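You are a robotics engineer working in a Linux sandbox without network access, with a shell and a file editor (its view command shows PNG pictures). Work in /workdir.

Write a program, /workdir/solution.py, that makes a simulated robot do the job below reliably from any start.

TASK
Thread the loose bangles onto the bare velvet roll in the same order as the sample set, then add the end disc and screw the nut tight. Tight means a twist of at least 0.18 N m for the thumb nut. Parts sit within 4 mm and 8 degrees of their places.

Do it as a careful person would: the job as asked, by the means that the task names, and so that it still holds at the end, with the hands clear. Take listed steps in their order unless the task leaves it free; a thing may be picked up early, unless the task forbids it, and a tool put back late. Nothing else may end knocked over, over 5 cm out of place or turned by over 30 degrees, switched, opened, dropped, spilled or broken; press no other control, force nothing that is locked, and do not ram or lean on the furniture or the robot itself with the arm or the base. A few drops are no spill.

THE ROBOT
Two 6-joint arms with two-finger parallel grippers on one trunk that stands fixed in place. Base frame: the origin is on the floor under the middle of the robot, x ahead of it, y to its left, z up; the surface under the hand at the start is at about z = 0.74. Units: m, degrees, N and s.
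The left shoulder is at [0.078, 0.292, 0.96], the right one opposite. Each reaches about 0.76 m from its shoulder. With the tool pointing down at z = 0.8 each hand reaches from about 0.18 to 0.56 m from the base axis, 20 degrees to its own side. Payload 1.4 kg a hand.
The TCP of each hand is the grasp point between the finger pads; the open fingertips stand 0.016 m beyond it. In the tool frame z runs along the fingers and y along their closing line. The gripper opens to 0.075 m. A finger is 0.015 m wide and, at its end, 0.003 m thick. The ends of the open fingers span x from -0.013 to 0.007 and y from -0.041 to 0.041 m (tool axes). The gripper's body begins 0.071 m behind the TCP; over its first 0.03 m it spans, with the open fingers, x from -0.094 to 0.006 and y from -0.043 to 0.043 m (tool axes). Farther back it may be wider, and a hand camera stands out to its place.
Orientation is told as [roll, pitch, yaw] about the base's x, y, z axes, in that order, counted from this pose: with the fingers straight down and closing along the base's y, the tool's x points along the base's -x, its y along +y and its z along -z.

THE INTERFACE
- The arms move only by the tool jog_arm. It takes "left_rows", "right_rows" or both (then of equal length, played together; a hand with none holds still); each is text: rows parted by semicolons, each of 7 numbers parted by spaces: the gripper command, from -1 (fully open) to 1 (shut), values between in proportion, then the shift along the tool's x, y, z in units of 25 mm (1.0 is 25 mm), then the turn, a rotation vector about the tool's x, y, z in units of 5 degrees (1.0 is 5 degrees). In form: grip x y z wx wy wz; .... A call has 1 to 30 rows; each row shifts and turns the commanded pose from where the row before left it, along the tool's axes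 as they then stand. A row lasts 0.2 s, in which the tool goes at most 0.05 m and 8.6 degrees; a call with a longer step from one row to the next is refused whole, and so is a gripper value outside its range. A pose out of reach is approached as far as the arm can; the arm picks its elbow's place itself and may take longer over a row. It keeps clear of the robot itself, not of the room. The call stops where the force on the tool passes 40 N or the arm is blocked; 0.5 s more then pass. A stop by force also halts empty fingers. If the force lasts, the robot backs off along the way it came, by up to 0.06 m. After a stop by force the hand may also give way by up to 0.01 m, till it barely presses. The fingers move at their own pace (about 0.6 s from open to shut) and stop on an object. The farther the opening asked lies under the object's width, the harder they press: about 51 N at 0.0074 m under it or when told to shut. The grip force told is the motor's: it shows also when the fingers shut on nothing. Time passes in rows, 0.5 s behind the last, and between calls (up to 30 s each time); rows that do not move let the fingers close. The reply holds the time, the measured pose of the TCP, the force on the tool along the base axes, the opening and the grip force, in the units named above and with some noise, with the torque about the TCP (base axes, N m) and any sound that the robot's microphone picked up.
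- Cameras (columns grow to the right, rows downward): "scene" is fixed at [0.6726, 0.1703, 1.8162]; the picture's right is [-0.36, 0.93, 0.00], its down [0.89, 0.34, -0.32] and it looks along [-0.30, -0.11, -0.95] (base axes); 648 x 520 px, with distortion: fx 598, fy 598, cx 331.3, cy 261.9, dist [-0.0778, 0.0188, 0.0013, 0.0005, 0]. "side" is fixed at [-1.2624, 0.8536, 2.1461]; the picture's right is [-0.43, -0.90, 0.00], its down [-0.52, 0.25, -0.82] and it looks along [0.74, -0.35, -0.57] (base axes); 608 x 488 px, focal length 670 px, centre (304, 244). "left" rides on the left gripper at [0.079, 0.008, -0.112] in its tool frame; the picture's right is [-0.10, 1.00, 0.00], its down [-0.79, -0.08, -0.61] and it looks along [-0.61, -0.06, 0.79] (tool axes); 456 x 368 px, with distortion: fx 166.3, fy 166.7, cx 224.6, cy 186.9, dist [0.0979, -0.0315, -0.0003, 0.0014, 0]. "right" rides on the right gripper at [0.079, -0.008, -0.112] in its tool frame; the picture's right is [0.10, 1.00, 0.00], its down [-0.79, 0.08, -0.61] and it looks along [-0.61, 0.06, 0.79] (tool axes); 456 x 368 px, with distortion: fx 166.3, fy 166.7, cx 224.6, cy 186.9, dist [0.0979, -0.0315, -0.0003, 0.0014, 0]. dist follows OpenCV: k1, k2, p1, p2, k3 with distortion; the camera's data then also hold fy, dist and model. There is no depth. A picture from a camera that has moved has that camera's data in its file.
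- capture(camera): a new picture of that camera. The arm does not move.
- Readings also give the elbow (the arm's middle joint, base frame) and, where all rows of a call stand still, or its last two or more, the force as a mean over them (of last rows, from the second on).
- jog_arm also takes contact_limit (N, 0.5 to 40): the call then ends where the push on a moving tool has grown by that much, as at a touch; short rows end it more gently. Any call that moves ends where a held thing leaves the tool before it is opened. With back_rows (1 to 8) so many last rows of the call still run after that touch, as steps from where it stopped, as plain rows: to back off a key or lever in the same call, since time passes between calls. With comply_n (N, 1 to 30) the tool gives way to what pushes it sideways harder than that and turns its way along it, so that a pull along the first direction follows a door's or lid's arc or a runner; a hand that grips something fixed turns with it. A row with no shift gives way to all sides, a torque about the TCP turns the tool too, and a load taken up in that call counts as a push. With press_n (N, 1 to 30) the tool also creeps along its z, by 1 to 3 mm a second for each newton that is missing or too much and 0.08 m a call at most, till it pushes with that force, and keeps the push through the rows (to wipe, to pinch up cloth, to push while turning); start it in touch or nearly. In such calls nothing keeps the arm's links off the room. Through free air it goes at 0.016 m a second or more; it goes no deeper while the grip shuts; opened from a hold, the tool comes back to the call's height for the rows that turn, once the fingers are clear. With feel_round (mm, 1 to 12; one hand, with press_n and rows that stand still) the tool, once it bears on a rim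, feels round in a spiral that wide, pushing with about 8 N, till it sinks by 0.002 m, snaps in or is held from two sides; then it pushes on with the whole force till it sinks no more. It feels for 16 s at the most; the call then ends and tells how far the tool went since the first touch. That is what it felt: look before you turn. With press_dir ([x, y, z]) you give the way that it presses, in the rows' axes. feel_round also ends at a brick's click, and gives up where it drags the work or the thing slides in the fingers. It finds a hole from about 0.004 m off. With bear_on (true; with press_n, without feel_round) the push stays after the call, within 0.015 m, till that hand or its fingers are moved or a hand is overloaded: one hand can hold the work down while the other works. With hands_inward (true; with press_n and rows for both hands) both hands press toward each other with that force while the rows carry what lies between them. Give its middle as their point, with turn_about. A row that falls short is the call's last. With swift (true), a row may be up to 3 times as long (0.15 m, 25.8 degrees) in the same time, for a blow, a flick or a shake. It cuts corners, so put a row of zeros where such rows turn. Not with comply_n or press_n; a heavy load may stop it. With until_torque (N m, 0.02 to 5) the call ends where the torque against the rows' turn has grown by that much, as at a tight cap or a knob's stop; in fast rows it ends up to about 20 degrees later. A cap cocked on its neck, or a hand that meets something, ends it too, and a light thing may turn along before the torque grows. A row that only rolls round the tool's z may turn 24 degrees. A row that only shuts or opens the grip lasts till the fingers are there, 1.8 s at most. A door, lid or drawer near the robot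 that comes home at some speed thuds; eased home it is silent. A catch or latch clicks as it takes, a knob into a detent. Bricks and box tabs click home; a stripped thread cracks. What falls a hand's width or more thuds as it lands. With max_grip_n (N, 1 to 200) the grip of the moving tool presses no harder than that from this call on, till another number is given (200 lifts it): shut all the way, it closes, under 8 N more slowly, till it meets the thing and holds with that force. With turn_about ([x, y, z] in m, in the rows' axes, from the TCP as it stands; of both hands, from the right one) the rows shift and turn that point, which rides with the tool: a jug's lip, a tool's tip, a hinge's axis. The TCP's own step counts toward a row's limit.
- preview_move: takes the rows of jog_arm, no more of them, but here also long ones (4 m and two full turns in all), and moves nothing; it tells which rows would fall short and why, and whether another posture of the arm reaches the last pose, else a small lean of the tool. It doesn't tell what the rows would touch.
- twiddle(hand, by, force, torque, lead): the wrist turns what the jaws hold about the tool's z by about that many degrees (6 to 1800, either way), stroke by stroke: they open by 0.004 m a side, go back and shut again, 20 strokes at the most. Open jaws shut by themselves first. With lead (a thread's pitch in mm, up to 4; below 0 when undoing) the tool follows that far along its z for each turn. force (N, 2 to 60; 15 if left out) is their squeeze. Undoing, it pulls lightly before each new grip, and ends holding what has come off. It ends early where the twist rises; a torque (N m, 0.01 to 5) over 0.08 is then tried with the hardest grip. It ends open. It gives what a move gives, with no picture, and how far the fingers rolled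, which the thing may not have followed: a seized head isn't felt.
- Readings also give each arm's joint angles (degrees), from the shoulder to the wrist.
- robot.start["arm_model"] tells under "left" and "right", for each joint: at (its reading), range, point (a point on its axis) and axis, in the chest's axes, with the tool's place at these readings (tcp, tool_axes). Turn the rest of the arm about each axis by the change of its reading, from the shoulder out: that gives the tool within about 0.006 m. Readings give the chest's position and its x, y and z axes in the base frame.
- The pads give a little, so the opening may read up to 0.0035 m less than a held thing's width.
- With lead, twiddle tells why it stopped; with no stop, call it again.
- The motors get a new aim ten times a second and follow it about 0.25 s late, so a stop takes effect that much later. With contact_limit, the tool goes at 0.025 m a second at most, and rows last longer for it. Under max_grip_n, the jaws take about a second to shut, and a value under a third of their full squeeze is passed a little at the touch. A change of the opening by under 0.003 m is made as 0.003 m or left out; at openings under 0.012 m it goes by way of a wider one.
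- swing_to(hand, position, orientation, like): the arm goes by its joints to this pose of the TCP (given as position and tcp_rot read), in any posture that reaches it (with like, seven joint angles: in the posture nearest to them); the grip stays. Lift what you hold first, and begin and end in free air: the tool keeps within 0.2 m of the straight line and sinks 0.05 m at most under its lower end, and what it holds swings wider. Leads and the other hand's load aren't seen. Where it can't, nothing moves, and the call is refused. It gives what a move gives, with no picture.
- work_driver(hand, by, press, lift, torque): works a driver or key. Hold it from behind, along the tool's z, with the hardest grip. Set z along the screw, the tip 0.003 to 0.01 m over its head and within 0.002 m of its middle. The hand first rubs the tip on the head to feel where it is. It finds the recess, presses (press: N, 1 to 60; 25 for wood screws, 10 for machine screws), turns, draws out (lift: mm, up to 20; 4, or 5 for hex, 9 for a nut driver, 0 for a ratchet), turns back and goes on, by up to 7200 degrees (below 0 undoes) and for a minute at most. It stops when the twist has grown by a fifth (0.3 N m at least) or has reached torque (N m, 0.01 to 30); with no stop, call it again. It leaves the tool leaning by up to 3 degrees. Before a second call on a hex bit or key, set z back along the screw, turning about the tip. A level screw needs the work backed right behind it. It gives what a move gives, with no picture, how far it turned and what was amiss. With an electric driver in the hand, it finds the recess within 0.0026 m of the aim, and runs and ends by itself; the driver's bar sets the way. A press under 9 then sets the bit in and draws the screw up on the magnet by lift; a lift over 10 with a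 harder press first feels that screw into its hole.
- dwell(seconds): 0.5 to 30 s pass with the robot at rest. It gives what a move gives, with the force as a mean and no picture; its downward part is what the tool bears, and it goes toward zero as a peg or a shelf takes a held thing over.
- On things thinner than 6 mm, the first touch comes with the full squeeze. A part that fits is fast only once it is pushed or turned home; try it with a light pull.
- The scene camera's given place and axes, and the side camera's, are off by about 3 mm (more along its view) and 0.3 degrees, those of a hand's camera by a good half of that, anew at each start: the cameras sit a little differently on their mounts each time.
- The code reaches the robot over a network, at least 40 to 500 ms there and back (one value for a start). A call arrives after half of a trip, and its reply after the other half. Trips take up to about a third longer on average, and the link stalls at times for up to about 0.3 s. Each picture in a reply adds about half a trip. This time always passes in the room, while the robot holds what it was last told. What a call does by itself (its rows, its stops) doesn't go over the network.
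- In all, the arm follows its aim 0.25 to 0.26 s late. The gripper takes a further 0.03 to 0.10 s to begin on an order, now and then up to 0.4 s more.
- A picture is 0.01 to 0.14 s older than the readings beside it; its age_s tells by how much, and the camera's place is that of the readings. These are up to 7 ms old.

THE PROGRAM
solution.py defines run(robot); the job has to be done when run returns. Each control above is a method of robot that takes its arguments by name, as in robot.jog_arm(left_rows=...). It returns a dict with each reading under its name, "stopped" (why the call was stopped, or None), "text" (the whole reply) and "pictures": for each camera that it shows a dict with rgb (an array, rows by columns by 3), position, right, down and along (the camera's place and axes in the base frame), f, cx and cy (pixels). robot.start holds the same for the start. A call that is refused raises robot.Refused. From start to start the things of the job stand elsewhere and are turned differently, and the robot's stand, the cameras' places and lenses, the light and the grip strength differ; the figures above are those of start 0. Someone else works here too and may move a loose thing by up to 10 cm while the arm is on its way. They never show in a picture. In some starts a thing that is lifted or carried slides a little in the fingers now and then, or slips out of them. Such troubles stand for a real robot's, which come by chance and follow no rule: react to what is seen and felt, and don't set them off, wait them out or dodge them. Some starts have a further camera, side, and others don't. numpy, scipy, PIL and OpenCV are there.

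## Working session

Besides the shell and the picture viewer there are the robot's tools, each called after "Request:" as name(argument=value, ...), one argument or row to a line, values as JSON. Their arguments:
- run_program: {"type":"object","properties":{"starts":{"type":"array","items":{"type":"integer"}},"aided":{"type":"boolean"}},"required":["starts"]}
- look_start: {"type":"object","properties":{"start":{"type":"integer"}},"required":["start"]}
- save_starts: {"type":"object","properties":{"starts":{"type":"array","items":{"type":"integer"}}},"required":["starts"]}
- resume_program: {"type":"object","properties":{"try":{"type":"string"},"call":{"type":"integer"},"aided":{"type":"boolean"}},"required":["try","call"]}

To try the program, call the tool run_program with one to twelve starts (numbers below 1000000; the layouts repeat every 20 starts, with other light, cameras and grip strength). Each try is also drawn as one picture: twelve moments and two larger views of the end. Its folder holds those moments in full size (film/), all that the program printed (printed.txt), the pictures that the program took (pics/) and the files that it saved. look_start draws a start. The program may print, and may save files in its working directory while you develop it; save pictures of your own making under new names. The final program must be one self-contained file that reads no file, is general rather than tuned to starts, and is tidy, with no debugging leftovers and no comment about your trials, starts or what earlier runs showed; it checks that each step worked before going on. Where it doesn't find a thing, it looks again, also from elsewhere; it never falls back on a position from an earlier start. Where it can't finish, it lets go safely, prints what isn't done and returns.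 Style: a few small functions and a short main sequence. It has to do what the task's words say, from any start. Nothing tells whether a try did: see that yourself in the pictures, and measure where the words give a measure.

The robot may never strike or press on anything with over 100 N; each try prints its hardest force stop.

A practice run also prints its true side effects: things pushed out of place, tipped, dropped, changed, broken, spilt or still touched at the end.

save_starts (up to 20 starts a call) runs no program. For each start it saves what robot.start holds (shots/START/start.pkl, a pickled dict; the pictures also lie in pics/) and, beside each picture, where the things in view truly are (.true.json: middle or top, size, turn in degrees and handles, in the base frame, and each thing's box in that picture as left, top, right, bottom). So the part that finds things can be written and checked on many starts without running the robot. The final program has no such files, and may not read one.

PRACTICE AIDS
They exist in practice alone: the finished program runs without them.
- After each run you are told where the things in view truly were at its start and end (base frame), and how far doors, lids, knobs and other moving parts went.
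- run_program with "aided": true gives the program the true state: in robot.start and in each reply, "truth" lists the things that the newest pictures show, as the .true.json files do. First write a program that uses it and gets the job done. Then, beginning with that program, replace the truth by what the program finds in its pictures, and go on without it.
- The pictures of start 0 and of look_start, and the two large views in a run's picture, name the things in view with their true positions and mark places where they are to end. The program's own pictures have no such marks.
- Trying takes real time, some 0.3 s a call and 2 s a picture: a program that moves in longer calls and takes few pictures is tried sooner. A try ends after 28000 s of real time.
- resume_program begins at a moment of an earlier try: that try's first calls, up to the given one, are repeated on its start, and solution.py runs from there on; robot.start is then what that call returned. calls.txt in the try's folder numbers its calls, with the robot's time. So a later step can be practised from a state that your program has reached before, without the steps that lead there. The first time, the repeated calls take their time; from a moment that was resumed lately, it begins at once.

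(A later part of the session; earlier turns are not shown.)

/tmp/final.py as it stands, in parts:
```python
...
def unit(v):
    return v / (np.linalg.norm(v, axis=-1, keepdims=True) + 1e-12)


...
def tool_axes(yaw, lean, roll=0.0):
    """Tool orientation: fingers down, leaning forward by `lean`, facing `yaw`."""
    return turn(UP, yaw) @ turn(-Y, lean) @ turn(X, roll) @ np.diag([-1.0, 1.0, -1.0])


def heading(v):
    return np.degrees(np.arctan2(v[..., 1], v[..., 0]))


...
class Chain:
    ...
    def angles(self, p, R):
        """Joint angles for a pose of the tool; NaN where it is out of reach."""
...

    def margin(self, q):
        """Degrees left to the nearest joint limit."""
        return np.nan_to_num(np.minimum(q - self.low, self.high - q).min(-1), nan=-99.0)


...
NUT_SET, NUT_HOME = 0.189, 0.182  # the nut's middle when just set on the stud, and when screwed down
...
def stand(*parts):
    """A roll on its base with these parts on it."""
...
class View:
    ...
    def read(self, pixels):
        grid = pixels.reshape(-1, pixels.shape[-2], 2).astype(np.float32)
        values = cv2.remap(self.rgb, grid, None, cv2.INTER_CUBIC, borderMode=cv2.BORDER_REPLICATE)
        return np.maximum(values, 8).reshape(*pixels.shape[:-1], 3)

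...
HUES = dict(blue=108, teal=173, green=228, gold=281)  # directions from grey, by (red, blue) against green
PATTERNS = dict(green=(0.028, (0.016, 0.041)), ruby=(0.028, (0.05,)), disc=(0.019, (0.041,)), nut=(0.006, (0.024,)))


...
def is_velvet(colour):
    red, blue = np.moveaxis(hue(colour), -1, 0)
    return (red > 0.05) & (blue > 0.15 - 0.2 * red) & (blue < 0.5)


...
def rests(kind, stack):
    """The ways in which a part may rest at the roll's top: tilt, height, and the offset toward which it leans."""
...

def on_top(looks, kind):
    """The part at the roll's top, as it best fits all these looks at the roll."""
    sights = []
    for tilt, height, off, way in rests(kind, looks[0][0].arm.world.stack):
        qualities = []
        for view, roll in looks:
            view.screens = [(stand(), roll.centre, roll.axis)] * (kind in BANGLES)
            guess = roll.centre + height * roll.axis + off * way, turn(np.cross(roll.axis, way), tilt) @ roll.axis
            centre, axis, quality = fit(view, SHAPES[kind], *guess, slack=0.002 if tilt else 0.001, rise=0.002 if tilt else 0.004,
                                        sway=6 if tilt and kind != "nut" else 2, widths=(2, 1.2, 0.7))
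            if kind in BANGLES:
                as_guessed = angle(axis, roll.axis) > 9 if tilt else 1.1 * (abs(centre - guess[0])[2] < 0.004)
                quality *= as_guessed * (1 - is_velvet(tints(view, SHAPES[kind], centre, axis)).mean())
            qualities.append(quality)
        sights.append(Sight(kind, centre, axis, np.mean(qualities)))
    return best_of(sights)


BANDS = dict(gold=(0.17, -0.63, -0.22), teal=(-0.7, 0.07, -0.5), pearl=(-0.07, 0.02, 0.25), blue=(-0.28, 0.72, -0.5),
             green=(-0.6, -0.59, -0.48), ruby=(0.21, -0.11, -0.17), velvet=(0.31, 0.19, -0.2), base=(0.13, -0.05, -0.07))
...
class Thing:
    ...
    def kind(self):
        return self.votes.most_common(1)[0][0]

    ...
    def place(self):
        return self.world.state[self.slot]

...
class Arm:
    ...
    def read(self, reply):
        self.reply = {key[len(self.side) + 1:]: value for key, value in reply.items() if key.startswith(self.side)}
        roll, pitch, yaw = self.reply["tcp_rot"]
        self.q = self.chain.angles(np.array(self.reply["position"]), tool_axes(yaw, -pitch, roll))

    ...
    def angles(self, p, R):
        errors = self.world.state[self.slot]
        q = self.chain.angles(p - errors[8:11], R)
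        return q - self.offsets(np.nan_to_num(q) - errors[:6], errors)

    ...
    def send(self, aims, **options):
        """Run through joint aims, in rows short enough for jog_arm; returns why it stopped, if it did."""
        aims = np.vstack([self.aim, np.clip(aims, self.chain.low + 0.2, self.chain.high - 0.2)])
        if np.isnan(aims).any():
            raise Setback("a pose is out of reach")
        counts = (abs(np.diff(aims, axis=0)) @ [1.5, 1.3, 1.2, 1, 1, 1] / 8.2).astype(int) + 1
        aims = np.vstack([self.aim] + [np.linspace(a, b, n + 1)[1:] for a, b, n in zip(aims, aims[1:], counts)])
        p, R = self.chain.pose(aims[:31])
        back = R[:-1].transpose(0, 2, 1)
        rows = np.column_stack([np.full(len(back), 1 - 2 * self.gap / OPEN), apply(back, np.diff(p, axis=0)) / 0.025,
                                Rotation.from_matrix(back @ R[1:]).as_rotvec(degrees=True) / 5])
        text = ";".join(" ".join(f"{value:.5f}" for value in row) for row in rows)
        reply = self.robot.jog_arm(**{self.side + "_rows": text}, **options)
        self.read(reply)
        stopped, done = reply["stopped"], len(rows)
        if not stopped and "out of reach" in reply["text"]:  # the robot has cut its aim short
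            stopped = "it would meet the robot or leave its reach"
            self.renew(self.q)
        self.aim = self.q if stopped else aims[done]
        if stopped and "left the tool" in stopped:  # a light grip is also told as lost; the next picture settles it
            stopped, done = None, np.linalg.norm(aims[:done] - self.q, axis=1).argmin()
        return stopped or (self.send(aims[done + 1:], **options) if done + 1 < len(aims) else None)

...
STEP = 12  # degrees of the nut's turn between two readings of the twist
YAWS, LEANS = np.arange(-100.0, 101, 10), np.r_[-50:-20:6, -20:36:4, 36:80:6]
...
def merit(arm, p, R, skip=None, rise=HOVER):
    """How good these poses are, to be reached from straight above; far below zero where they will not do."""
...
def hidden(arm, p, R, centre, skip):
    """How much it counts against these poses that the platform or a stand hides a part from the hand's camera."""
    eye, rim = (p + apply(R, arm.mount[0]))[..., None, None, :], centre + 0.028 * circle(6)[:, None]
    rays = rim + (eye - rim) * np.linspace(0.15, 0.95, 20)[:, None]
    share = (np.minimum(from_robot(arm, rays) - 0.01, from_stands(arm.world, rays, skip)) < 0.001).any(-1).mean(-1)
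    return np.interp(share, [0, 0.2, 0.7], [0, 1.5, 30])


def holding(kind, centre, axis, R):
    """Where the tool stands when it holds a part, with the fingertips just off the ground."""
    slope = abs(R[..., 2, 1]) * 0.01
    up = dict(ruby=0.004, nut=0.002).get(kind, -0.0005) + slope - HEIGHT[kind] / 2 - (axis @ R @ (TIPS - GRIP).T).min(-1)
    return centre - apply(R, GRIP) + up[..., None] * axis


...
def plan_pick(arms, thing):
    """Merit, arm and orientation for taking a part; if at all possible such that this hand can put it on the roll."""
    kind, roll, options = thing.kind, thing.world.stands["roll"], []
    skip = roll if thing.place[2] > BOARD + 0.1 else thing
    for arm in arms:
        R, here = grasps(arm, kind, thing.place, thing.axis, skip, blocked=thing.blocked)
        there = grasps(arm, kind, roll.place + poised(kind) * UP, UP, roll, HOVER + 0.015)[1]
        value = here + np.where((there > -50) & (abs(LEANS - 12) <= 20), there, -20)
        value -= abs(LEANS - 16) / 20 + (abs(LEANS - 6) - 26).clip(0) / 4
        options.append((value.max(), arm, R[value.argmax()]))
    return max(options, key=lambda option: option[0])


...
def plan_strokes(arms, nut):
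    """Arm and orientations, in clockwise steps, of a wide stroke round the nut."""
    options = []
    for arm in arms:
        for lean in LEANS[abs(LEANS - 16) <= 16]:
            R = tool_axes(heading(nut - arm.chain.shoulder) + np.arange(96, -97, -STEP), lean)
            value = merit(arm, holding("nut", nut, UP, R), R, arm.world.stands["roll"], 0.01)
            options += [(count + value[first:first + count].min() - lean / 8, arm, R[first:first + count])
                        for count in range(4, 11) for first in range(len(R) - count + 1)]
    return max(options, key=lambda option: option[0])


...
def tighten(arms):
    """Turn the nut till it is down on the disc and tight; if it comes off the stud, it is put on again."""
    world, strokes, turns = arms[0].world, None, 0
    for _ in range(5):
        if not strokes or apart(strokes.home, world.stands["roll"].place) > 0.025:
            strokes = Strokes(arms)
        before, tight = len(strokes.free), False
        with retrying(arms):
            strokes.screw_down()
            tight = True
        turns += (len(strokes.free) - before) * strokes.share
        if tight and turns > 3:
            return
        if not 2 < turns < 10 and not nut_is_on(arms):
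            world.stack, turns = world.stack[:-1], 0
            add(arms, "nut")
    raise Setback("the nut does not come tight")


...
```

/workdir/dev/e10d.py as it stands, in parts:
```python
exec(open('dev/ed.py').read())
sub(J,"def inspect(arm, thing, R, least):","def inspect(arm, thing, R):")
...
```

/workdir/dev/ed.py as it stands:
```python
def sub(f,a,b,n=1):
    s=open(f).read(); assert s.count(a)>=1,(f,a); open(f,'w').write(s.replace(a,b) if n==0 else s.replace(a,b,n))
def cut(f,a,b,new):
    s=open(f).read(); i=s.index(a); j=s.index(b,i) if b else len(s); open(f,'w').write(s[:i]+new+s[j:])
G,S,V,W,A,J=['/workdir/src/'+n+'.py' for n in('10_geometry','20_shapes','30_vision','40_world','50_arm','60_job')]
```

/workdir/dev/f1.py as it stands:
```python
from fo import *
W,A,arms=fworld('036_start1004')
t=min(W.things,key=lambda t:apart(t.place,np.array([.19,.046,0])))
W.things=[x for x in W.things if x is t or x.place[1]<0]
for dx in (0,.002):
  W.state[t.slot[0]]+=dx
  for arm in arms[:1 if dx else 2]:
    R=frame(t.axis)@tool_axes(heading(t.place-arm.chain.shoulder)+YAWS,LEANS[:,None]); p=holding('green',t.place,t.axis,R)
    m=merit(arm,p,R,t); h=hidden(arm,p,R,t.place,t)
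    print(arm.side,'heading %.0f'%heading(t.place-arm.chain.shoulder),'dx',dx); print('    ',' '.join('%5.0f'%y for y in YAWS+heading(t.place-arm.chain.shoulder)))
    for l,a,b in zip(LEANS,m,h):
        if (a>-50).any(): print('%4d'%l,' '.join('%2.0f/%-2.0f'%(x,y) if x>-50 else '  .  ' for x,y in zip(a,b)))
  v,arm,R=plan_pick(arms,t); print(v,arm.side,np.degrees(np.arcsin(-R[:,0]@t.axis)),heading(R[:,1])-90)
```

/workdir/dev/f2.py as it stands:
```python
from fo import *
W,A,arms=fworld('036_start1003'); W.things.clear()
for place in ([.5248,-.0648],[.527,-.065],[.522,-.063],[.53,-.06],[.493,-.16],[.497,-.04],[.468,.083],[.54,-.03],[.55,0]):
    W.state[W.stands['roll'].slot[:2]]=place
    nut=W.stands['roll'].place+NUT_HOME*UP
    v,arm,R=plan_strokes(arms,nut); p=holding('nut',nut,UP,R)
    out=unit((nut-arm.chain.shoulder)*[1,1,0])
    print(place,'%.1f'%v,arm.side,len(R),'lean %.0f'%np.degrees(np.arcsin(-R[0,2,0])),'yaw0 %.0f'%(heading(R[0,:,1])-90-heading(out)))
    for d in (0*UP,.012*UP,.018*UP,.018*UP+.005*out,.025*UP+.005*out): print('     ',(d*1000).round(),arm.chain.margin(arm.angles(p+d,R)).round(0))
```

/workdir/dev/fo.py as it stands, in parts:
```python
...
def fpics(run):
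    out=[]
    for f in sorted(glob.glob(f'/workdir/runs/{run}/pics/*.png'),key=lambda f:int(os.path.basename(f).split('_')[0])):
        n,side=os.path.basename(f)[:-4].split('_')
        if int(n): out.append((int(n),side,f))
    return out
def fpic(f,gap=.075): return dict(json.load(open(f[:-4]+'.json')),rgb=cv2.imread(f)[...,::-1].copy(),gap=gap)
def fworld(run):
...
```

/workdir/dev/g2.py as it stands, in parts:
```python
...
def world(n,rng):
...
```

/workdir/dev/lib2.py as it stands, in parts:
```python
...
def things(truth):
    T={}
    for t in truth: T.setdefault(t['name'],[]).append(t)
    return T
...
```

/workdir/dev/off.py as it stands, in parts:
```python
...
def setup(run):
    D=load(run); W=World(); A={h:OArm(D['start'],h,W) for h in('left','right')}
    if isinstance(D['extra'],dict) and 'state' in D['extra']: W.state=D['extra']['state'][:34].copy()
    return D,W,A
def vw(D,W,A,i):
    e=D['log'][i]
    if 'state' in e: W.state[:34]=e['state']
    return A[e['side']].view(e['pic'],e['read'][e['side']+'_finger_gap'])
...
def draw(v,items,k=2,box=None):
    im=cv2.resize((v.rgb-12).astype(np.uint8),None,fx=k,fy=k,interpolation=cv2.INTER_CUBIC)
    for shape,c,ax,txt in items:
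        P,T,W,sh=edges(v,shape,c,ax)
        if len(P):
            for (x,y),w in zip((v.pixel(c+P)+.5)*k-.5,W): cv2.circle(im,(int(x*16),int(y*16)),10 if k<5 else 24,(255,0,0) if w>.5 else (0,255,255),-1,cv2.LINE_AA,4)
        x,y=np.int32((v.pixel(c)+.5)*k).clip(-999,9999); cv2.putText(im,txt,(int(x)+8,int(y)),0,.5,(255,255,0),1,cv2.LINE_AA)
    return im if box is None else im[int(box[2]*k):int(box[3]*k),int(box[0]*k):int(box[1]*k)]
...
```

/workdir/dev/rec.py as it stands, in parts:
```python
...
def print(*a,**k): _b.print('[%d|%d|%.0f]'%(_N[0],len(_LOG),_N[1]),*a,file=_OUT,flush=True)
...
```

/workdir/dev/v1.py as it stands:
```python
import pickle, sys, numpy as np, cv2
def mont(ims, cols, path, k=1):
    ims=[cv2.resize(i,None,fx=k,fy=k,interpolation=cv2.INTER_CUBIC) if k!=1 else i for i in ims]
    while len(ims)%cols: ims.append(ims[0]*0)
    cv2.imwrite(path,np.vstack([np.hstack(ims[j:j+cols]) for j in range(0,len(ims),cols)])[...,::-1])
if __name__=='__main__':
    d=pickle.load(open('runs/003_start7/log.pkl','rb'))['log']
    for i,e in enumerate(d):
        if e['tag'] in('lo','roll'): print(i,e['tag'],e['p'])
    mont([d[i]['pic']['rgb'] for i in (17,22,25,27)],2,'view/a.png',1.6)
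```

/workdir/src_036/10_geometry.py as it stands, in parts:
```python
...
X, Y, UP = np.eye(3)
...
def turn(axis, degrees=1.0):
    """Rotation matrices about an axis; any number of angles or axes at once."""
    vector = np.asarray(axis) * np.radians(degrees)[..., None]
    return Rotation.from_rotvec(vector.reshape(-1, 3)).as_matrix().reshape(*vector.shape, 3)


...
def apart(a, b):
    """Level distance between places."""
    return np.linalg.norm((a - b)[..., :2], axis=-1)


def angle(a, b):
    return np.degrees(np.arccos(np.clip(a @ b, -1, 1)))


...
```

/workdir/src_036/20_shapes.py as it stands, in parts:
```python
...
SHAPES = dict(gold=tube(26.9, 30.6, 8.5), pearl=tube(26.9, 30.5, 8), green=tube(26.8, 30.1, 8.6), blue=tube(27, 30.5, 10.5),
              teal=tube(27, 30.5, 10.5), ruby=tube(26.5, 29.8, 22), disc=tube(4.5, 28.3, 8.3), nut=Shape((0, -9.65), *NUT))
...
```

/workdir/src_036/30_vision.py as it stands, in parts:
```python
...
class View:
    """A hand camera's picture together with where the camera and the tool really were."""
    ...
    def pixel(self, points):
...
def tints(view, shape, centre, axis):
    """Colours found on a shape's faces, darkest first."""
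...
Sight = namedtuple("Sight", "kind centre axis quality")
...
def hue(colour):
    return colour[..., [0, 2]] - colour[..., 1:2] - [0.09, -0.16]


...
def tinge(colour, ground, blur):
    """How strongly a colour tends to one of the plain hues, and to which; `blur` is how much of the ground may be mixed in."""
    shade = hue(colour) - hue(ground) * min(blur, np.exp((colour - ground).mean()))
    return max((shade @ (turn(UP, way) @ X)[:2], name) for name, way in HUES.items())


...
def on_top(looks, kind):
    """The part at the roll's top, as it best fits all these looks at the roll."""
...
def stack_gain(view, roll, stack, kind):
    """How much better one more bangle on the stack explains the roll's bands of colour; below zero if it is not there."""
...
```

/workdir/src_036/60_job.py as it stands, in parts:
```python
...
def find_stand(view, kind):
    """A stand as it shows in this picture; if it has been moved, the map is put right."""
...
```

View /workdir/view/a.png

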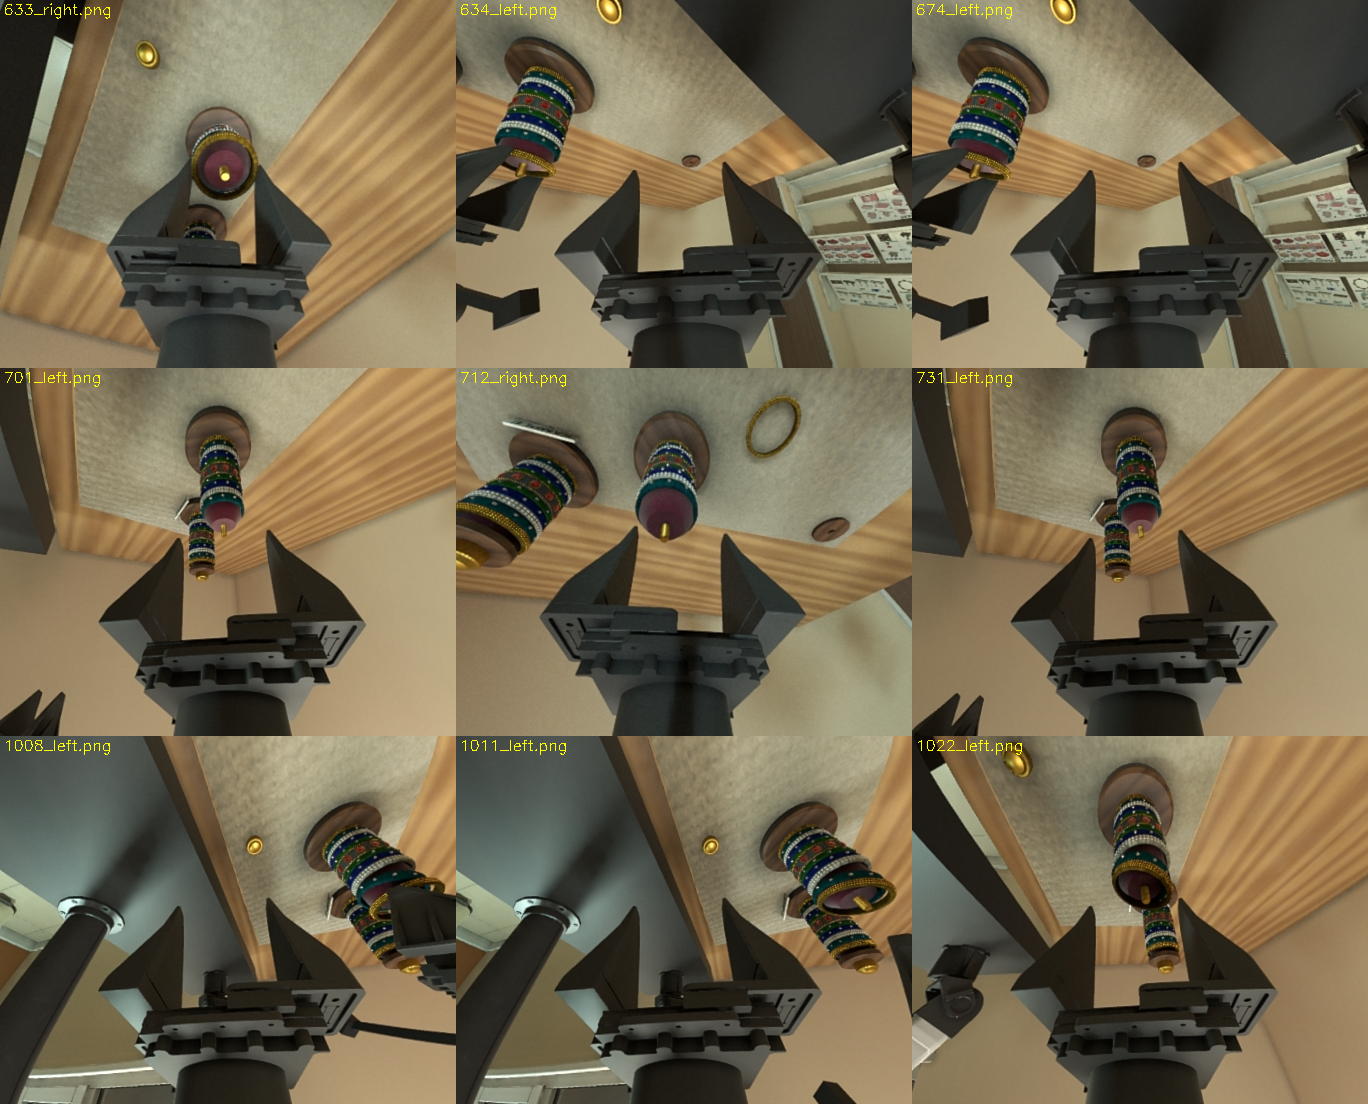

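```bash
cd /workdir && rm -f view/*.png && cat > dev/f3.py <<'EOF'
from fo import *
run='036_start1006'
W,A,arms=fworld(run); W.things.clear()
W.stack=('gold','teal','pearl','blue','green','ruby','green','blue','pearl','teal')
P=fpics(run); L=[l.split() for l in open(f'runs/{run}/calls.txt')]; C=[int(l[0]) for l in L if l[3]=='capture']
ims=[]
for c,(n,side,f) in zip(C,P):
    if not(640<c<885 or 943<c<1215): continue
    v=View(fpic(f),A[side])
    if n not in(1011,) and v.tool[0][2]>.99 or apart(v.tool[0],W.stands['roll'].place)<.045 or apart(v.tool[0],W.stands['roll'].place)>.3: 
        if n!=1011: continue
    try: roll=find_stand(v,'roll')
    except Setback: continue
    gain=stack_gain(v,roll,W.stack,'gold'); b=on_top([(v,roll)],'gold')
    col=tints(v,SHAPES['gold'],b.centre,b.axis); dark=np.median(col,axis=0)
    print(c,n,side,'rollq %.2f gain %.2f q %.2f tilt %.0f h %.0f'%(roll.quality,gain,b.quality,angle(b.axis,roll.axis),(b.centre-roll.centre)[2]*1000),hue(dark).round(2),tinge(dark,dark,0)[1])
    cx,cy=v.pixel(roll.centre+.14*UP).clip(45,[411,323]).astype(int); im=draw(v,[(SHAPES['gold'],b.centre,b.axis,'')],3,(cx-45,cx+45,cy-45,cy+45)).copy(); cv2.putText(im,str(n),(3,13),0,.5,(255,255,0),1); ims.append(im[...,::-1])
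while len(ims)%6: ims.append(ims[0]*0)
cv2.imwrite('view/a.png',np.vstack([np.hstack(ims[i:i+6]) for i in range(0,len(ims),6)]))
EOF
time python3 dev/f3.py
```

```text
642 701 left rollq 0.73 gain -0.31 q 0.63 tilt 15 h 144 [-0.75  0.05] teal
671 731 left rollq 0.72 gain -0.30 q 0.63 tilt 16 h 143 [-0.76  0.08] teal
703 764 left rollq 0.72 gain -0.30 q 0.61 tilt 16 h 142 [-0.48  0.11] teal
730 792 left rollq 0.72 gain -0.31 q 0.63 tilt 17 h 143 [-0.85  0.11] teal
760 822 left rollq 0.73 gain -0.28 q 0.65 tilt 17 h 143 [-0.75  0.09] teal
788 851 left rollq 0.71 gain -0.30 q 0.60 tilt 17 h 143 [-0.67  0.11] teal
819 883 left rollq 0.71 gain -0.30 q 0.62 tilt 17 h 143 [-0.6   0.12] teal
845 910 left rollq 0.72 gain -0.30 q 0.65 tilt 16 h 143 [-0.55  0.12] teal
877 942 left rollq 0.72 gain -0.29 q 0.67 tilt 16 h 143 [-0.6   0.07] teal
944 1011 left rollq 0.67 gain 0.00 q 0.53 tilt 25 h 149 [ 0.2  -0.63] gold
974 1041 left rollq 0.69 gain 0.00 q 0.57 tilt 19 h 147 [-0.69 -0.23] teal
1008 1076 left rollq 0.72 gain 0.28 q 0.62 tilt 15 h 146 [ 0.2  -0.82] gold
1031 1099 left rollq 0.73 gain 0.29 q 0.61 tilt 17 h 147 [ 0.16 -0.74] gold
1056 1125 left rollq 0.70 gain -0.02 q 0.65 tilt 14 h 145 [-0.67 -0.04] teal
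1083 1152 left rollq 0.70 gain -0.09 q 0.58 tilt 38 h 145 [ 0.17 -0.38] gold
1120 1190 left rollq 0.65 gain -0.14 q 0.50 tilt 39 h 147 [-0.03 -0.21] gold
1152 1222 left rollq 0.69 gain -0.15 q 0.57 tilt 39 h 153 [ 0.21 -0.74] gold
1186 1257 left rollq 0.72 gain -0.10 q 0.63 tilt 40 h 148 [ 0.19 -0.68] gold
1213 1284 right rollq 0.70 gain -0.39 q 0.53 tilt 14 h 143 [-0.92  0.2 ] teal
real	1m23.309s
user	1m22.539s
sys	0m2.230s
```

View /workdir/view/a.png

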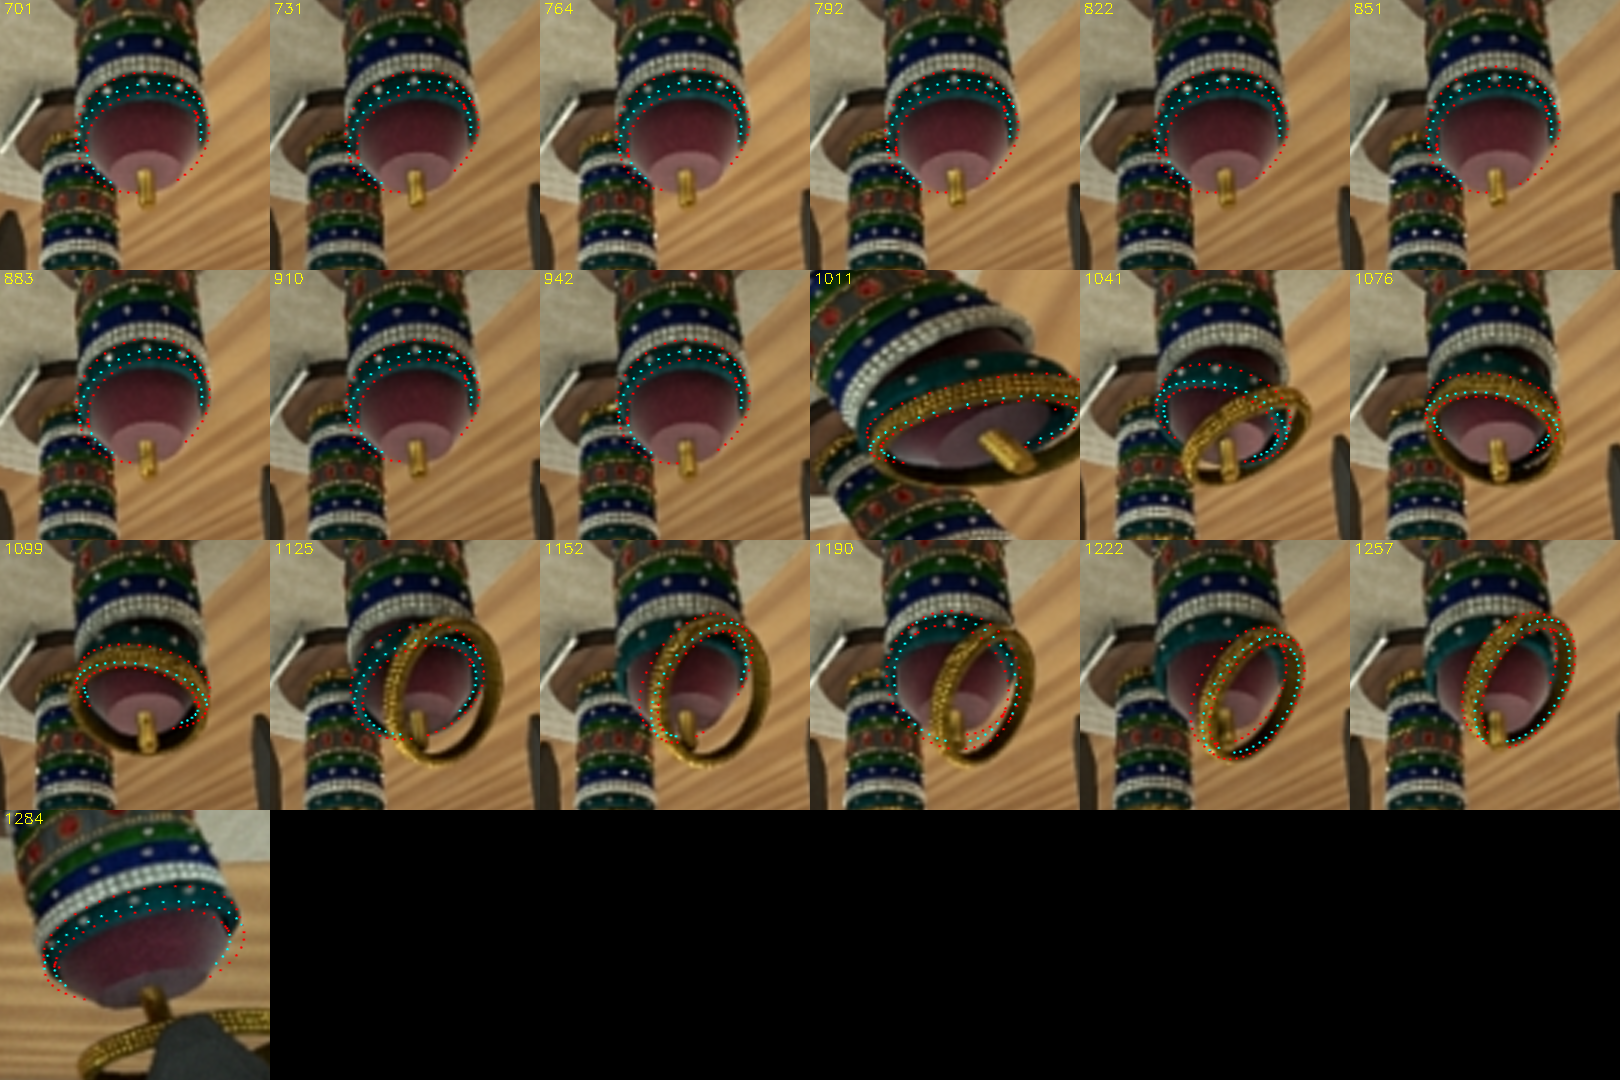

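```bash
cd /workdir && cat > /tmp/e3.py <<'EOF'
exec(open('dev/ed.py').read())
# hanging bangle must not be the stack's own top
sub(V,'''def on_top(looks, kind):
    """The part at the roll's top, as it best fits all these looks at the roll."""
    sights = []
    for tilt, height, off, way in rests(kind, looks[0][0].arm.world.stack):''','''def foreign(colours, kind, stack):
    """Which colours belong to the roll or to the topmost bangle on it, and so not to a bangle of this kind."""
    others = [BANDS[name][:2] for name in stack[-1:] if name in HUES and name != kind]
    return is_velvet(colours) | np.any([np.linalg.norm(hue(colours) - other, axis=1) < 0.38 for other in others], axis=0)


def on_top(looks, kind):
    """The part at the roll's top, as it best fits all these looks at the roll."""
    sights, stack = [], looks[0][0].arm.world.stack
    for tilt, height, off, way in rests(kind, stack):''')
sub(V,"(1 - is_velvet(tints(view, SHAPES[kind], centre, axis)).mean())","(1 - foreign(tints(view, SHAPES[kind], centre, axis), kind, stack).mean())")
s=open(V).read(); i=s.index('BANDS = dict('); j=s.index('\n\n\n',i); b=s[i:j]
s=s[:i]+s[j+3:]; s=s.replace('PATTERNS = dict(','# Hue and lightness of each kind on a stand.\n'+b+'\nPATTERNS = dict(',1); open(V,'w').write(s)
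# a hidden part is worse than a second grasp
sub(A,"np.interp(share, [0, 0.2, 0.7], [0, 1.5, 30])","np.interp(share, [0, 0.2, 0.5, 0.65], [0, 1.5, 18, 42])")
sub(A,"there, -20)","there, -14)")
# reach
sub(G,'''    def margin(self, q):''','''    def limited(self, q):
        """Joint angles within the limits; an arm that is too straight keeps its direction and the tool's orientation."""
        short = np.maximum(self.low[2] + 0.2 - q[..., 2:3], 0)
        return np.clip(q + short * [0, -0.5, 1, -0.5, 0, 0], self.low + 0.2, self.high - 0.2)

    def margin(self, q):''')
sub(A,"np.clip(aims, self.chain.low + 0.2, self.chain.high - 0.2)","self.chain.limited(np.asarray(aims))")
cut(A,'''    """Arm and orientations, in clockwise steps''','''            options += [(count''','''    """Arm and orientations, in clockwise steps, of a wide stroke round the nut; if at all possible with reach to spare."""
    options = []
    for arm in arms:
        spare = 0.032 * UP + 0.004 * unit((nut - arm.chain.shoulder) * [1, 1, 0])
        for lean in LEANS[abs(LEANS - 16) <= 16]:
            R = tool_axes(heading(nut - arm.chain.shoulder) + np.arange(96, -97, -STEP), lean)
            p = holding("nut", nut, UP, R)
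            value = merit(arm, p, R, arm.world.stands["roll"], 0.01) - 10 * (arm.chain.margin(arm.angles(p + spare, R)) < 2.5)
''')
sub(J,'''    world, strokes, turns = arms[0].world, None, 0
    for _ in range(5):
        if not strokes or apart(''','''    world, strokes, turns = arms[0].world, None, 0
    for _ in range(6):
        if not strokes or apart(''')
sub(J,'''        if tight and turns > 3:
            return
''','''        if tight and turns > 3:
            return
        if not tight and len(strokes.free) == before:
            strokes = None  # not one stroke worked, so they are planned anew
''')
EOF
python3 /tmp/e3.py && python3 dev/final.py && (python3 dev/f3.py > /tmp/f3.txt 2>&1 & python3 dev/f1.py | grep -v '^ ' ; python3 dev/f2.py | grep -v '^     \s*\[ *0' | cut -c1-90; wait; cat /tmp/f3.txt); cat dev/g2.py | head -30
```

```text
1680 lines
left heading -63 dx 0
right heading 70 dx 0
-22.834908757865268 left -19.999999999999993 -22.976849322338836
left heading -63 dx 0.002
-19.94986331064698 left -32.0 -32.61914298766141
[0.5248, -0.0648] 9.8 right 9 lean 32 yaw0 48
      [ 4.  2. 18.] [15. 25. 31. 34. 35. 34. 31. 24. 14.]
      [ 4.  2. 25.] [12. 23. 29. 33. 34. 32. 29. 22. 11.]
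[0.527, -0.065] 9.8 right 9 lean 32 yaw0 48
      [ 4.  2. 18.] [13. 24. 30. 34. 35. 33. 30. 23. 12.]
      [ 4.  2. 25.] [10. 22. 28. 32. 33. 32. 28. 21.  9.]
[0.522, -0.063] 9.8 right 9 lean 32 yaw0 48
      [ 4.  2. 18.] [16. 26. 32. 35. 36. 35. 32. 25. 15.]
      [ 4.  2. 25.] [13. 24. 30. 33. 34. 33. 30. 23. 12.]
[0.53, -0.06] 7.8 right 7 lean 32 yaw0 36
      [ 4.  2. 18.] [21. 28. 31. 32. 31. 27. 20.]
      [ 4.  2. 25.] [18. 25. 29. 30. 29. 25. 18.]
[0.493, -0.16] 12.7 right 10 lean 16 yaw0 48
      [ 5.  2. 18.] [15. 18. 20. 22. 22. 21. 20. 18. 14. 10.]
      [ 5.  2. 25.] [13. 16. 18. 20. 20. 20. 18. 16. 12.  8.]
[0.497, -0.04] 10.3 right 9 lean 28 yaw0 48
      [ 4.  3. 18.] [14. 23. 28. 31. 32. 31. 28. 22. 13.]
      [ 4.  3. 25.] [11. 20. 26. 29. 30. 29. 26. 20. 10.]
[0.468, 0.083] 12.7 left 10 lean 16 yaw0 48
      [ 4. -2. 18.] [12. 16. 18. 20. 20. 20. 18. 16. 12.  8.]
      [ 4. -2. 25.] [10. 14. 16. 18. 18. 18. 16. 14. 11.  6.]
[0.54, -0.03] 5.9 right 5 lean 32 yaw0 24
      [ 4.  2. 18.] [12. 18. 19. 17. 12.]
      [ 4.  2. 25.] [ 9. 15. 17. 15.  8.]
[0.55, 0] -105.3 left 5 lean 32 yaw0 24
      [ 4. -3. 18.] [-99.  -7.  -2.  -7. -99.]
      [ 4. -3. 25.] [-99. -99. -11. -99. -99.]
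642 701 left rollq 0.73 gain -0.31 q 0.50 tilt 28 h 143 [-0.09 -0.  ] teal
671 731 left rollq 0.72 gain -0.30 q 0.47 tilt 30 h 142 [ 0.06 -0.02] gold
703 764 left rollq 0.72 gain -0.30 q 0.46 tilt 29 h 143 [-0.07  0.02] teal
730 792 left rollq 0.72 gain -0.31 q 0.50 tilt 29 h 143 [ 0.01 -0.04] gold
760 822 left rollq 0.73 gain -0.28 q 0.46 tilt 29 h 142 [-0.05  0.02] teal
788 851 left rollq 0.71 gain -0.30 q 0.45 tilt 30 h 142 [0.   0.01] blue
819 883 left rollq 0.71 gain -0.30 q 0.49 tilt 29 h 143 [-0.04 -0.03] green
845 910 left rollq 0.72 gain -0.30 q 0.43 tilt 38 h 147 [ 0.08 -0.01] gold
877 942 left rollq 0.72 gain -0.29 q 0.46 tilt 29 h 143 [0.09 0.03] blue
944 1011 left rollq 0.67 gain 0.00 q 0.47 tilt 25 h 149 [ 0.2  -0.63] gold
974 1041 left rollq 0.69 gain 0.00 q 0.53 tilt 32 h 153 [ 0.24 -0.61] gold
1008 1076 left rollq 0.72 gain 0.28 q 0.62 tilt 15 h 146 [ 0.2  -0.82] gold
1031 1099 left rollq 0.73 gain 0.29 q 0.61 tilt 17 h 147 [ 0.16 -0.74] gold
1056 1125 left rollq 0.70 gain -0.02 q 0.55 tilt 40 h 151 [ 0.11 -0.6 ] gold
1083 1152 left rollq 0.70 gain -0.09 q 0.58 tilt 49 h 153 [ 0.15 -0.82] gold
1120 1190 left rollq 0.65 gain -0.14 q 0.49 tilt 41 h 151 [ 0.09 -0.57] gold
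1152 1222 left rollq 0.69 gain -0.15 q 0.57 tilt 39 h 153 [ 0.21 -0.74] gold
1186 1257 left rollq 0.72 gain -0.10 q 0.63 tilt 40 h 148 [ 0.19 -0.68] gold
1213 1284 right rollq 0.70 gain -0.39 q 0.43 tilt 14 h 143 [-0.92  0.2 ] teal
from off import *
import json
def world(n,rng):
    class R: start=pickle.load(open(f'/workdir/shots/{n}/start.pkl','rb'))
    tt={}
    for f in glob.glob(f'/workdir/shots/{n}/pics/*.true.json'):
        j=json.load(open(f)); j=j if isinstance(j,list) else j['things']
        for t in j: tt[str(t['centre'])]=t
    T=truths(tt.values()); W=World(); W.state=rng.normal(size=34)*np.tile(DOUBT,2)*np.tile([1]*8+[.3]*3+[1]*6,2); arms=[Arm(R,s,W) for s in('left','right')]; arms[0].other,arms[1].other=arms[::-1]
    for k,c,tilt in T:
        t=Thing(W,Sight(k,c,UP,1)); W.state[t.slot]=c
        if k in HEIGHT: W.things.append(t); t.tilts=turn(Y,tilt)@UP if c[0]>.49 else UP
        else: W.stands[k]=t
    return W,arms,[t for t in tt.values() if 'board' in t['name']]
if __name__=='__main__':
    rng=np.random.default_rng(0); cross=[]
    for n in range(20):
        W,arms,b=world(n,rng); s=''
        if n==0: print(arms[1].chain.low,arms[1].chain.high)
        if len(W.stands)<2: continue
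        for t in W.things:
            if abs(t.place[1])>.15 and t.place[0]<.3:
                val,arm,R=plan_pick(arms,t)
                if arm.out*t.place[1]<0:
                    v2=plan_pick([arm.other],t)[0]; s+=' %s(%.2f,%.2f) %.0f/own %.0f;'%(t.kind,*t.place[:2],val,v2)
                    cross.append(hand_balls(arm,arm.column(holding(t.kind,t.place,UP,R)+HOVER*UP,R))[0].reshape(-1,30,3)*[1,arm.out,1] if 0 else (hand_balls(arm,arm.column(holding(t.kind,t.place,UP,R)+HOVER*UP,R)),arm.out))
        ys=[t.place[1] for t in W.things]; print(n,b and b[0]['centre'][:2],'y %.2f..%.2f'%(min(ys),max(ys)),s)
    pickle.dump(cross,open('dev/cross.pkl','wb'))
```

```bash
cd /workdir && grep -n "'caught'" -A2 dev/dbg.py | cut -c1-420; grep -c "nudge" runs/03[2-5]_start*/out.txt | grep -v ":0" | tr '\n' ' '; grep -h -B1 "nudge" runs/033_start81[4-9]/out.txt | head -6 | cut -c1-200; ls -la runs/033_start814/log.pkl
```

```text
49:    elif what=='caught':
50-        roll,c,k,vote=a[1:]; _item(N,stand(*v.arm.world.stack),*roll[1:3]); _item(N,SHAPES[k],c.centre,c.axis); N['check']=(tuple(roll),vote,tuple(c))
51-        T=[t for t in v.entry['truth'] or [] if k in t['name'] and apart(np.array(t['centre']),roll.centre)<.03]
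runs/032_start803/out.txt:3 runs/032_start805/out.txt:2 runs/032_start807/out.txt:2 runs/033_start815/out.txt:1 runs/033_start818/out.txt:2 runs/033_start821/out.txt:4 runs/033_start825/out.txt:2 runs/035_start823/out.txt:1 runs/035_start827/out.txt:4 runs/035_start857/out.txt:1 [338|102|661] check ruby q0.70 gain -0.19 caught z153 tilt 20 q0.58 [(153, 19)]
[338|102|661] nudge 17.983 left 179.766 16.0 19.68
--
[231|70|509] check blue q0.63 gain -0.37 caught z145 tilt 14 q0.65 [(146, 14)]
[231|70|509] nudge 17.83 left 175.047 8.0 13.616
--
-rw-r--r-- 1 agent agent 126337128 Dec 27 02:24 runs/033_start814/log.pkl
```

```bash
cd /workdir && cat > dev/f4.py <<'EOF'
from off import *
def dbg(*a): pass
for run in sys.argv[1:]:
    D,W,A=setup(run)
    for i,e in enumerate(D['log']):
        if 'check' not in e['note']: continue
        roll,gain,c=e['note']['check']; roll=Sight(*roll); c=Sight(*c)
        T=[t for t in e['truth'] or [] if c.kind in t['name'] and apart(np.array(t['centre']),roll.centre)<.03 and t['tilt']>8]
        if not T and not(angle(c.axis,roll.axis)>9 and c.quality>.42+gain/4): continue
        W.stack=e['stack']; v=vw(D,W,A,i); v.screens=[(stand(),roll.centre,roll.axis)]
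        col=tints(v,SHAPES[c.kind],c.centre,c.axis); h=hue(np.median(col,axis=0))
        along=h@(turn(UP,HUES[c.kind])@X)[:2] if c.kind in HUES else np.nan
        print(run[-3:],i,c.kind,len(W.stack),'REAL' if T else 'none','gain %.2f q %.2f (thr %.2f) tilt %.0f along %.2f'%(gain,c.quality,.5+gain/4,angle(c.axis,roll.axis),along),'velvet %.2f foreign %.2f'%(is_velvet(col).mean(),foreign(col,c.kind,W.stack).mean()),flush=True)
EOF
(python3 dev/f4.py 032_start803 032_start805 032_start807 033_start815 033_start818 > /tmp/a.txt 2>&1 & python3 dev/f4.py 033_start821 033_start825 035_start823 035_start827 035_start857 > /tmp/b.txt 2>&1; wait; cat /tmp/a.txt /tmp/b.txt)
```

```text
803 173 pearl 8 REAL gain -0.37 q 0.72 (thr 0.41) tilt 20 along nan velvet 0.00 foreign 0.00
803 184 pearl 8 REAL gain -0.27 q 0.73 (thr 0.43) tilt 29 along nan velvet 0.06 foreign 0.06
803 196 pearl 8 REAL gain -0.23 q 0.77 (thr 0.44) tilt 20 along nan velvet 0.00 foreign 0.00
805 154 pearl 8 REAL gain -0.33 q 0.71 (thr 0.42) tilt 19 along nan velvet 0.00 foreign 0.00
805 187 teal 9 REAL gain -0.27 q 0.76 (thr 0.43) tilt 19 along 1.16 velvet 0.00 foreign 0.00
805 198 teal 9 REAL gain 0.21 q 0.71 (thr 0.55) tilt 1 along 0.71 velvet 0.00 foreign 0.00
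807 102 ruby 5 REAL gain -0.17 q 0.64 (thr 0.46) tilt 28 along nan velvet 0.07 foreign 0.07
807 171 pearl 8 REAL gain -0.26 q 0.73 (thr 0.44) tilt 36 along nan velvet 0.00 foreign 0.00
815 101 ruby 5 REAL gain -0.19 q 0.58 (thr 0.45) tilt 21 along nan velvet 0.00 foreign 0.00
818 69 blue 3 REAL gain -0.37 q 0.65 (thr 0.41) tilt 13 along 0.70 velvet 0.11 foreign 0.11
818 169 gold 10 none gain 0.49 q 0.64 (thr 0.62) tilt 13 along 0.25 velvet 0.00 foreign 0.30
821 32 gold 0 REAL gain -0.48 q 0.68 (thr 0.38) tilt 19 along 0.74 velvet 0.00 foreign 0.00
821 42 gold 0 REAL gain -0.49 q 0.67 (thr 0.38) tilt 28 along 0.76 velvet 0.00 foreign 0.00
821 54 gold 0 REAL gain -0.49 q 0.63 (thr 0.38) tilt 27 along 0.80 velvet 0.00 foreign 0.00
821 133 ruby 5 REAL gain -0.20 q 0.69 (thr 0.45) tilt 13 along nan velvet 0.00 foreign 0.00
825 100 green 4 REAL gain -0.26 q 0.73 (thr 0.44) tilt 18 along 0.79 velvet 0.00 foreign 0.00
825 136 green 6 REAL gain -0.49 q 0.67 (thr 0.38) tilt 19 along 0.93 velvet 0.00 foreign 0.00
823 62 pearl 2 REAL gain -0.28 q 0.74 (thr 0.43) tilt 19 along nan velvet 0.00 foreign 0.00
827 69 blue 3 REAL gain -0.43 q 0.77 (thr 0.39) tilt 15 along 0.98 velvet 0.00 foreign 0.00
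827 105 ruby 5 REAL gain -0.20 q 0.60 (thr 0.45) tilt 14 along nan velvet 0.07 foreign 0.07
827 138 green 6 REAL gain -0.45 q 0.67 (thr 0.39) tilt 16 along 1.18 velvet 0.00 foreign 0.00
827 207 gold 10 REAL gain -0.10 q 0.52 (thr 0.47) tilt 13 along 0.76 velvet 0.00 foreign 0.00
857 155 pearl 8 REAL gain -0.36 q 0.70 (thr 0.41) tilt 16 along nan velvet 0.00 foreign 0.00
```

```bash
cd /workdir && cat > /tmp/e4.py <<'EOF'
exec(open('dev/ed.py').read())
cut(V,'def foreign(','def on_top(','''def likeness(colours, kind):
    """How well the colours within an outline on the roll suit a bangle of this kind, from 0 to 1."""
    coloured = kind not in HUES or hue(np.median(colours, axis=0)) @ (turn(UP, HUES[kind]) @ X)[:2] > 0.3
    return coloured * (1 - is_velvet(colours).mean())


''')
sub(V,'''    sights, stack = [], looks[0][0].arm.world.stack
    for tilt, height, off, way in rests(kind, stack):''','''    sights = []
    for tilt, height, off, way in rests(kind, looks[0][0].arm.world.stack):''')
sub(V,"(1 - foreign(tints(view, SHAPES[kind], centre, axis), kind, stack).mean())","likeness(tints(view, SHAPES[kind], centre, axis), kind)")
EOF
python3 /tmp/e4.py && python3 dev/final.py && cat > dev/f5.py <<'EOF'
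"""pick plans in all layouts, with the map shifted"""
from g2 import *
exec(open('/workdir/src/60_job.py').read())
def dbg(*a): pass
rng=np.random.default_rng(5)
for n in range(20):
    W,arms,b=world(n,rng); s=''
    if len(W.stands)<2: continue
    for t in W.things:
        if .26<t.place[0]<.55: continue
        for dx in((0,-.014) if t.place[0]<.26 else (.008,)):
            W.state[t.slot[0]]+=dx
            val,arm,R=plan_pick(arms,t); h=hidden(arm,holding(t.kind,t.place,t.axis,R),R,t.place,t)
            if val<-3 or h>2: s+=' %s(%.3f,%.2f)v%.0f h%.0f L%.0f;'%(t.kind[:2],*t.place[:2],val,h,np.degrees(np.arcsin(-R[:,0]@t.axis)))
            W.state[t.slot[0]]-=dx
    W.things.clear(); v,arm,R=plan_strokes(arms,W.stands['roll'].place+NUT_HOME*UP)
    print(n,'strokes %.1f %s n%d L%.0f'%(v,arm.side[0],len(R),np.degrees(np.arcsin(-R[0,2,0]))),s,flush=True)
EOF
(python3 dev/f3.py > /tmp/f3.txt 2>&1 & timeout 200 python3 dev/f5.py; wait; cat /tmp/f3.txt)
```

```text
1680 lines
0 strokes 13.7 l n10 L8  te(0.231,-0.28)v-10 h0 L-12; nu(0.231,0.03)v-11 h0 L-20;
1 strokes 13.0 l n10 L12  go(0.212,-0.19)v-12 h0 L-16; go(0.198,-0.19)v-16 h0 L-26; bl(0.214,0.10)v-11 h0 L-12; bl(0.200,0.10)v-12 h0 L-20; gr(0.206,0.01)v-12 h0 L-20; gr(0.192,0.01)v-16 h0 L-32; te(0.213,-0.29)v-12 h0 L-20; te(0.199,-0.29)v-15 h0 L-26; go(0.212,0.24)v-12 h0 L-16; go(0.198,0.24)v-95 h0 L20;
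2 strokes 13.7 l n10 L8  go(0.231,-0.23)v-10 h0 L-12; bl(0.195,0.03)v-13 h0 L-20; te(0.234,-0.36)v-10 h0 L-12; te(0.220,-0.36)v-11 h0 L-16;
3 strokes 9.8 r n9 L32  ru(0.595,0.06)v-10 h0 L28; di(0.584,0.27)v-9 h0 L16;
4 strokes 14.2 l n10 L4  gr(0.203,0.05)v-13 h0 L-16; gr(0.189,0.05)v-29 h9 L-32; te(0.207,-0.22)v-11 h0 L-16; te(0.193,-0.22)v-16 h0 L-32;
5 strokes 14.2 r n10 L4  go(0.193,-0.21)v-16 h0 L-26; go(0.216,0.23)v-11 h0 L-20; go(0.202,0.23)v-12 h0 L-20;
6 strokes 14.1 r n10 L4  bl(0.191,-0.08)v-21 h9 L-20; nu(0.226,-0.01)v-12 h0 L-4;
7 strokes 13.1 r n10 L12 
8 strokes 14.7 l n10 L-0  te(0.218,-0.22)v-10 h0 L-12; te(0.204,-0.22)v-11 h0 L-20;
9 strokes 12.2 r n10 L20 
10 strokes 9.8 r n9 L32  te(0.558,0.32)v-9 h0 L16; ru(0.646,-0.05)v-16 h0 L42; di(0.604,0.20)v-9 h0 L20;
11 strokes 14.2 r n10 L4  bl(0.204,0.05)v-3 h9 L-8; gr(0.224,0.28)v-10 h0 L-12; gr(0.210,0.28)v-11 h0 L-20; go(0.198,0.17)v-14 h0 L-26;
12 strokes 12.7 l n10 L16 
13 strokes 13.6 r n10 L8 
14 strokes 12.5 r n10 L16 
15 strokes 14.8 r n10 L-0 
16 strokes 9.8 r n9 L32  ru(0.615,0.15)v-13 h0 L42;
17 strokes 14.7 r n10 L-0  bl(0.199,0.02)v-12 h0 L-20; bl(0.185,0.02)v-23 h9 L-26; gr(0.241,0.30)v-11 h0 L-12; go(0.196,0.11)v-13 h0 L-26;
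18 strokes 14.2 l n10 L4  ru(0.566,0.07)v-11 h0 L36;
19 strokes 13.6 l n10 L8  go(0.205,-0.15)v-12 h0 L-20; go(0.191,-0.15)v-54 h42 L-4; gr(0.208,-0.05)v-11 h0 L-16; te(0.208,-0.28)v-12 h0 L-20; te(0.194,-0.28)v-96 h0 L32; go(0.216,0.36)v-3 h9 L-8; go(0.202,0.36)v-20 h0 L-32;
642 701 left rollq 0.73 gain -0.31 q 0.00 tilt 8 h 143 [-0.75  0.09] teal
671 731 left rollq 0.72 gain -0.30 q 0.00 tilt 9 h 142 [-0.69  0.13] teal
703 764 left rollq 0.72 gain -0.30 q 0.00 tilt 8 h 142 [-0.64  0.1 ] teal
730 792 left rollq 0.72 gain -0.31 q 0.00 tilt 9 h 142 [-0.72  0.14] teal
760 822 left rollq 0.73 gain -0.28 q 0.00 tilt 11 h 143 [-0.67  0.12] teal
788 851 left rollq 0.71 gain -0.30 q 0.00 tilt 8 h 142 [-0.67  0.07] teal
819 883 left rollq 0.71 gain -0.30 q 0.00 tilt 9 h 142 [-0.64  0.11] teal
845 910 left rollq 0.72 gain -0.30 q 0.00 tilt 8 h 142 [-0.67  0.11] teal
877 942 left rollq 0.72 gain -0.29 q 0.00 tilt 8 h 142 [-0.64  0.11] teal
944 1011 left rollq 0.67 gain 0.00 q 0.53 tilt 25 h 149 [ 0.2  -0.63] gold
974 1041 left rollq 0.69 gain 0.00 q 0.56 tilt 32 h 153 [ 0.24 -0.61] gold
1008 1076 left rollq 0.72 gain 0.28 q 0.62 tilt 15 h 146 [ 0.2  -0.82] gold
1031 1099 left rollq 0.73 gain 0.29 q 0.61 tilt 17 h 147 [ 0.16 -0.74] gold
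1056 1125 left rollq 0.70 gain -0.02 q 0.56 tilt 40 h 151 [ 0.11 -0.6 ] gold
1083 1152 left rollq 0.70 gain -0.09 q 0.58 tilt 38 h 145 [ 0.17 -0.38] gold
1120 1190 left rollq 0.65 gain -0.14 q 0.49 tilt 41 h 151 [ 0.09 -0.57] gold
1152 1222 left rollq 0.69 gain -0.15 q 0.57 tilt 39 h 153 [ 0.21 -0.74] gold
1186 1257 left rollq 0.72 gain -0.10 q 0.63 tilt 40 h 148 [ 0.19 -0.68] gold
1213 1284 right rollq 0.70 gain -0.39 q 0.00 tilt 15 h 142 [0.21 0.25] blue
```

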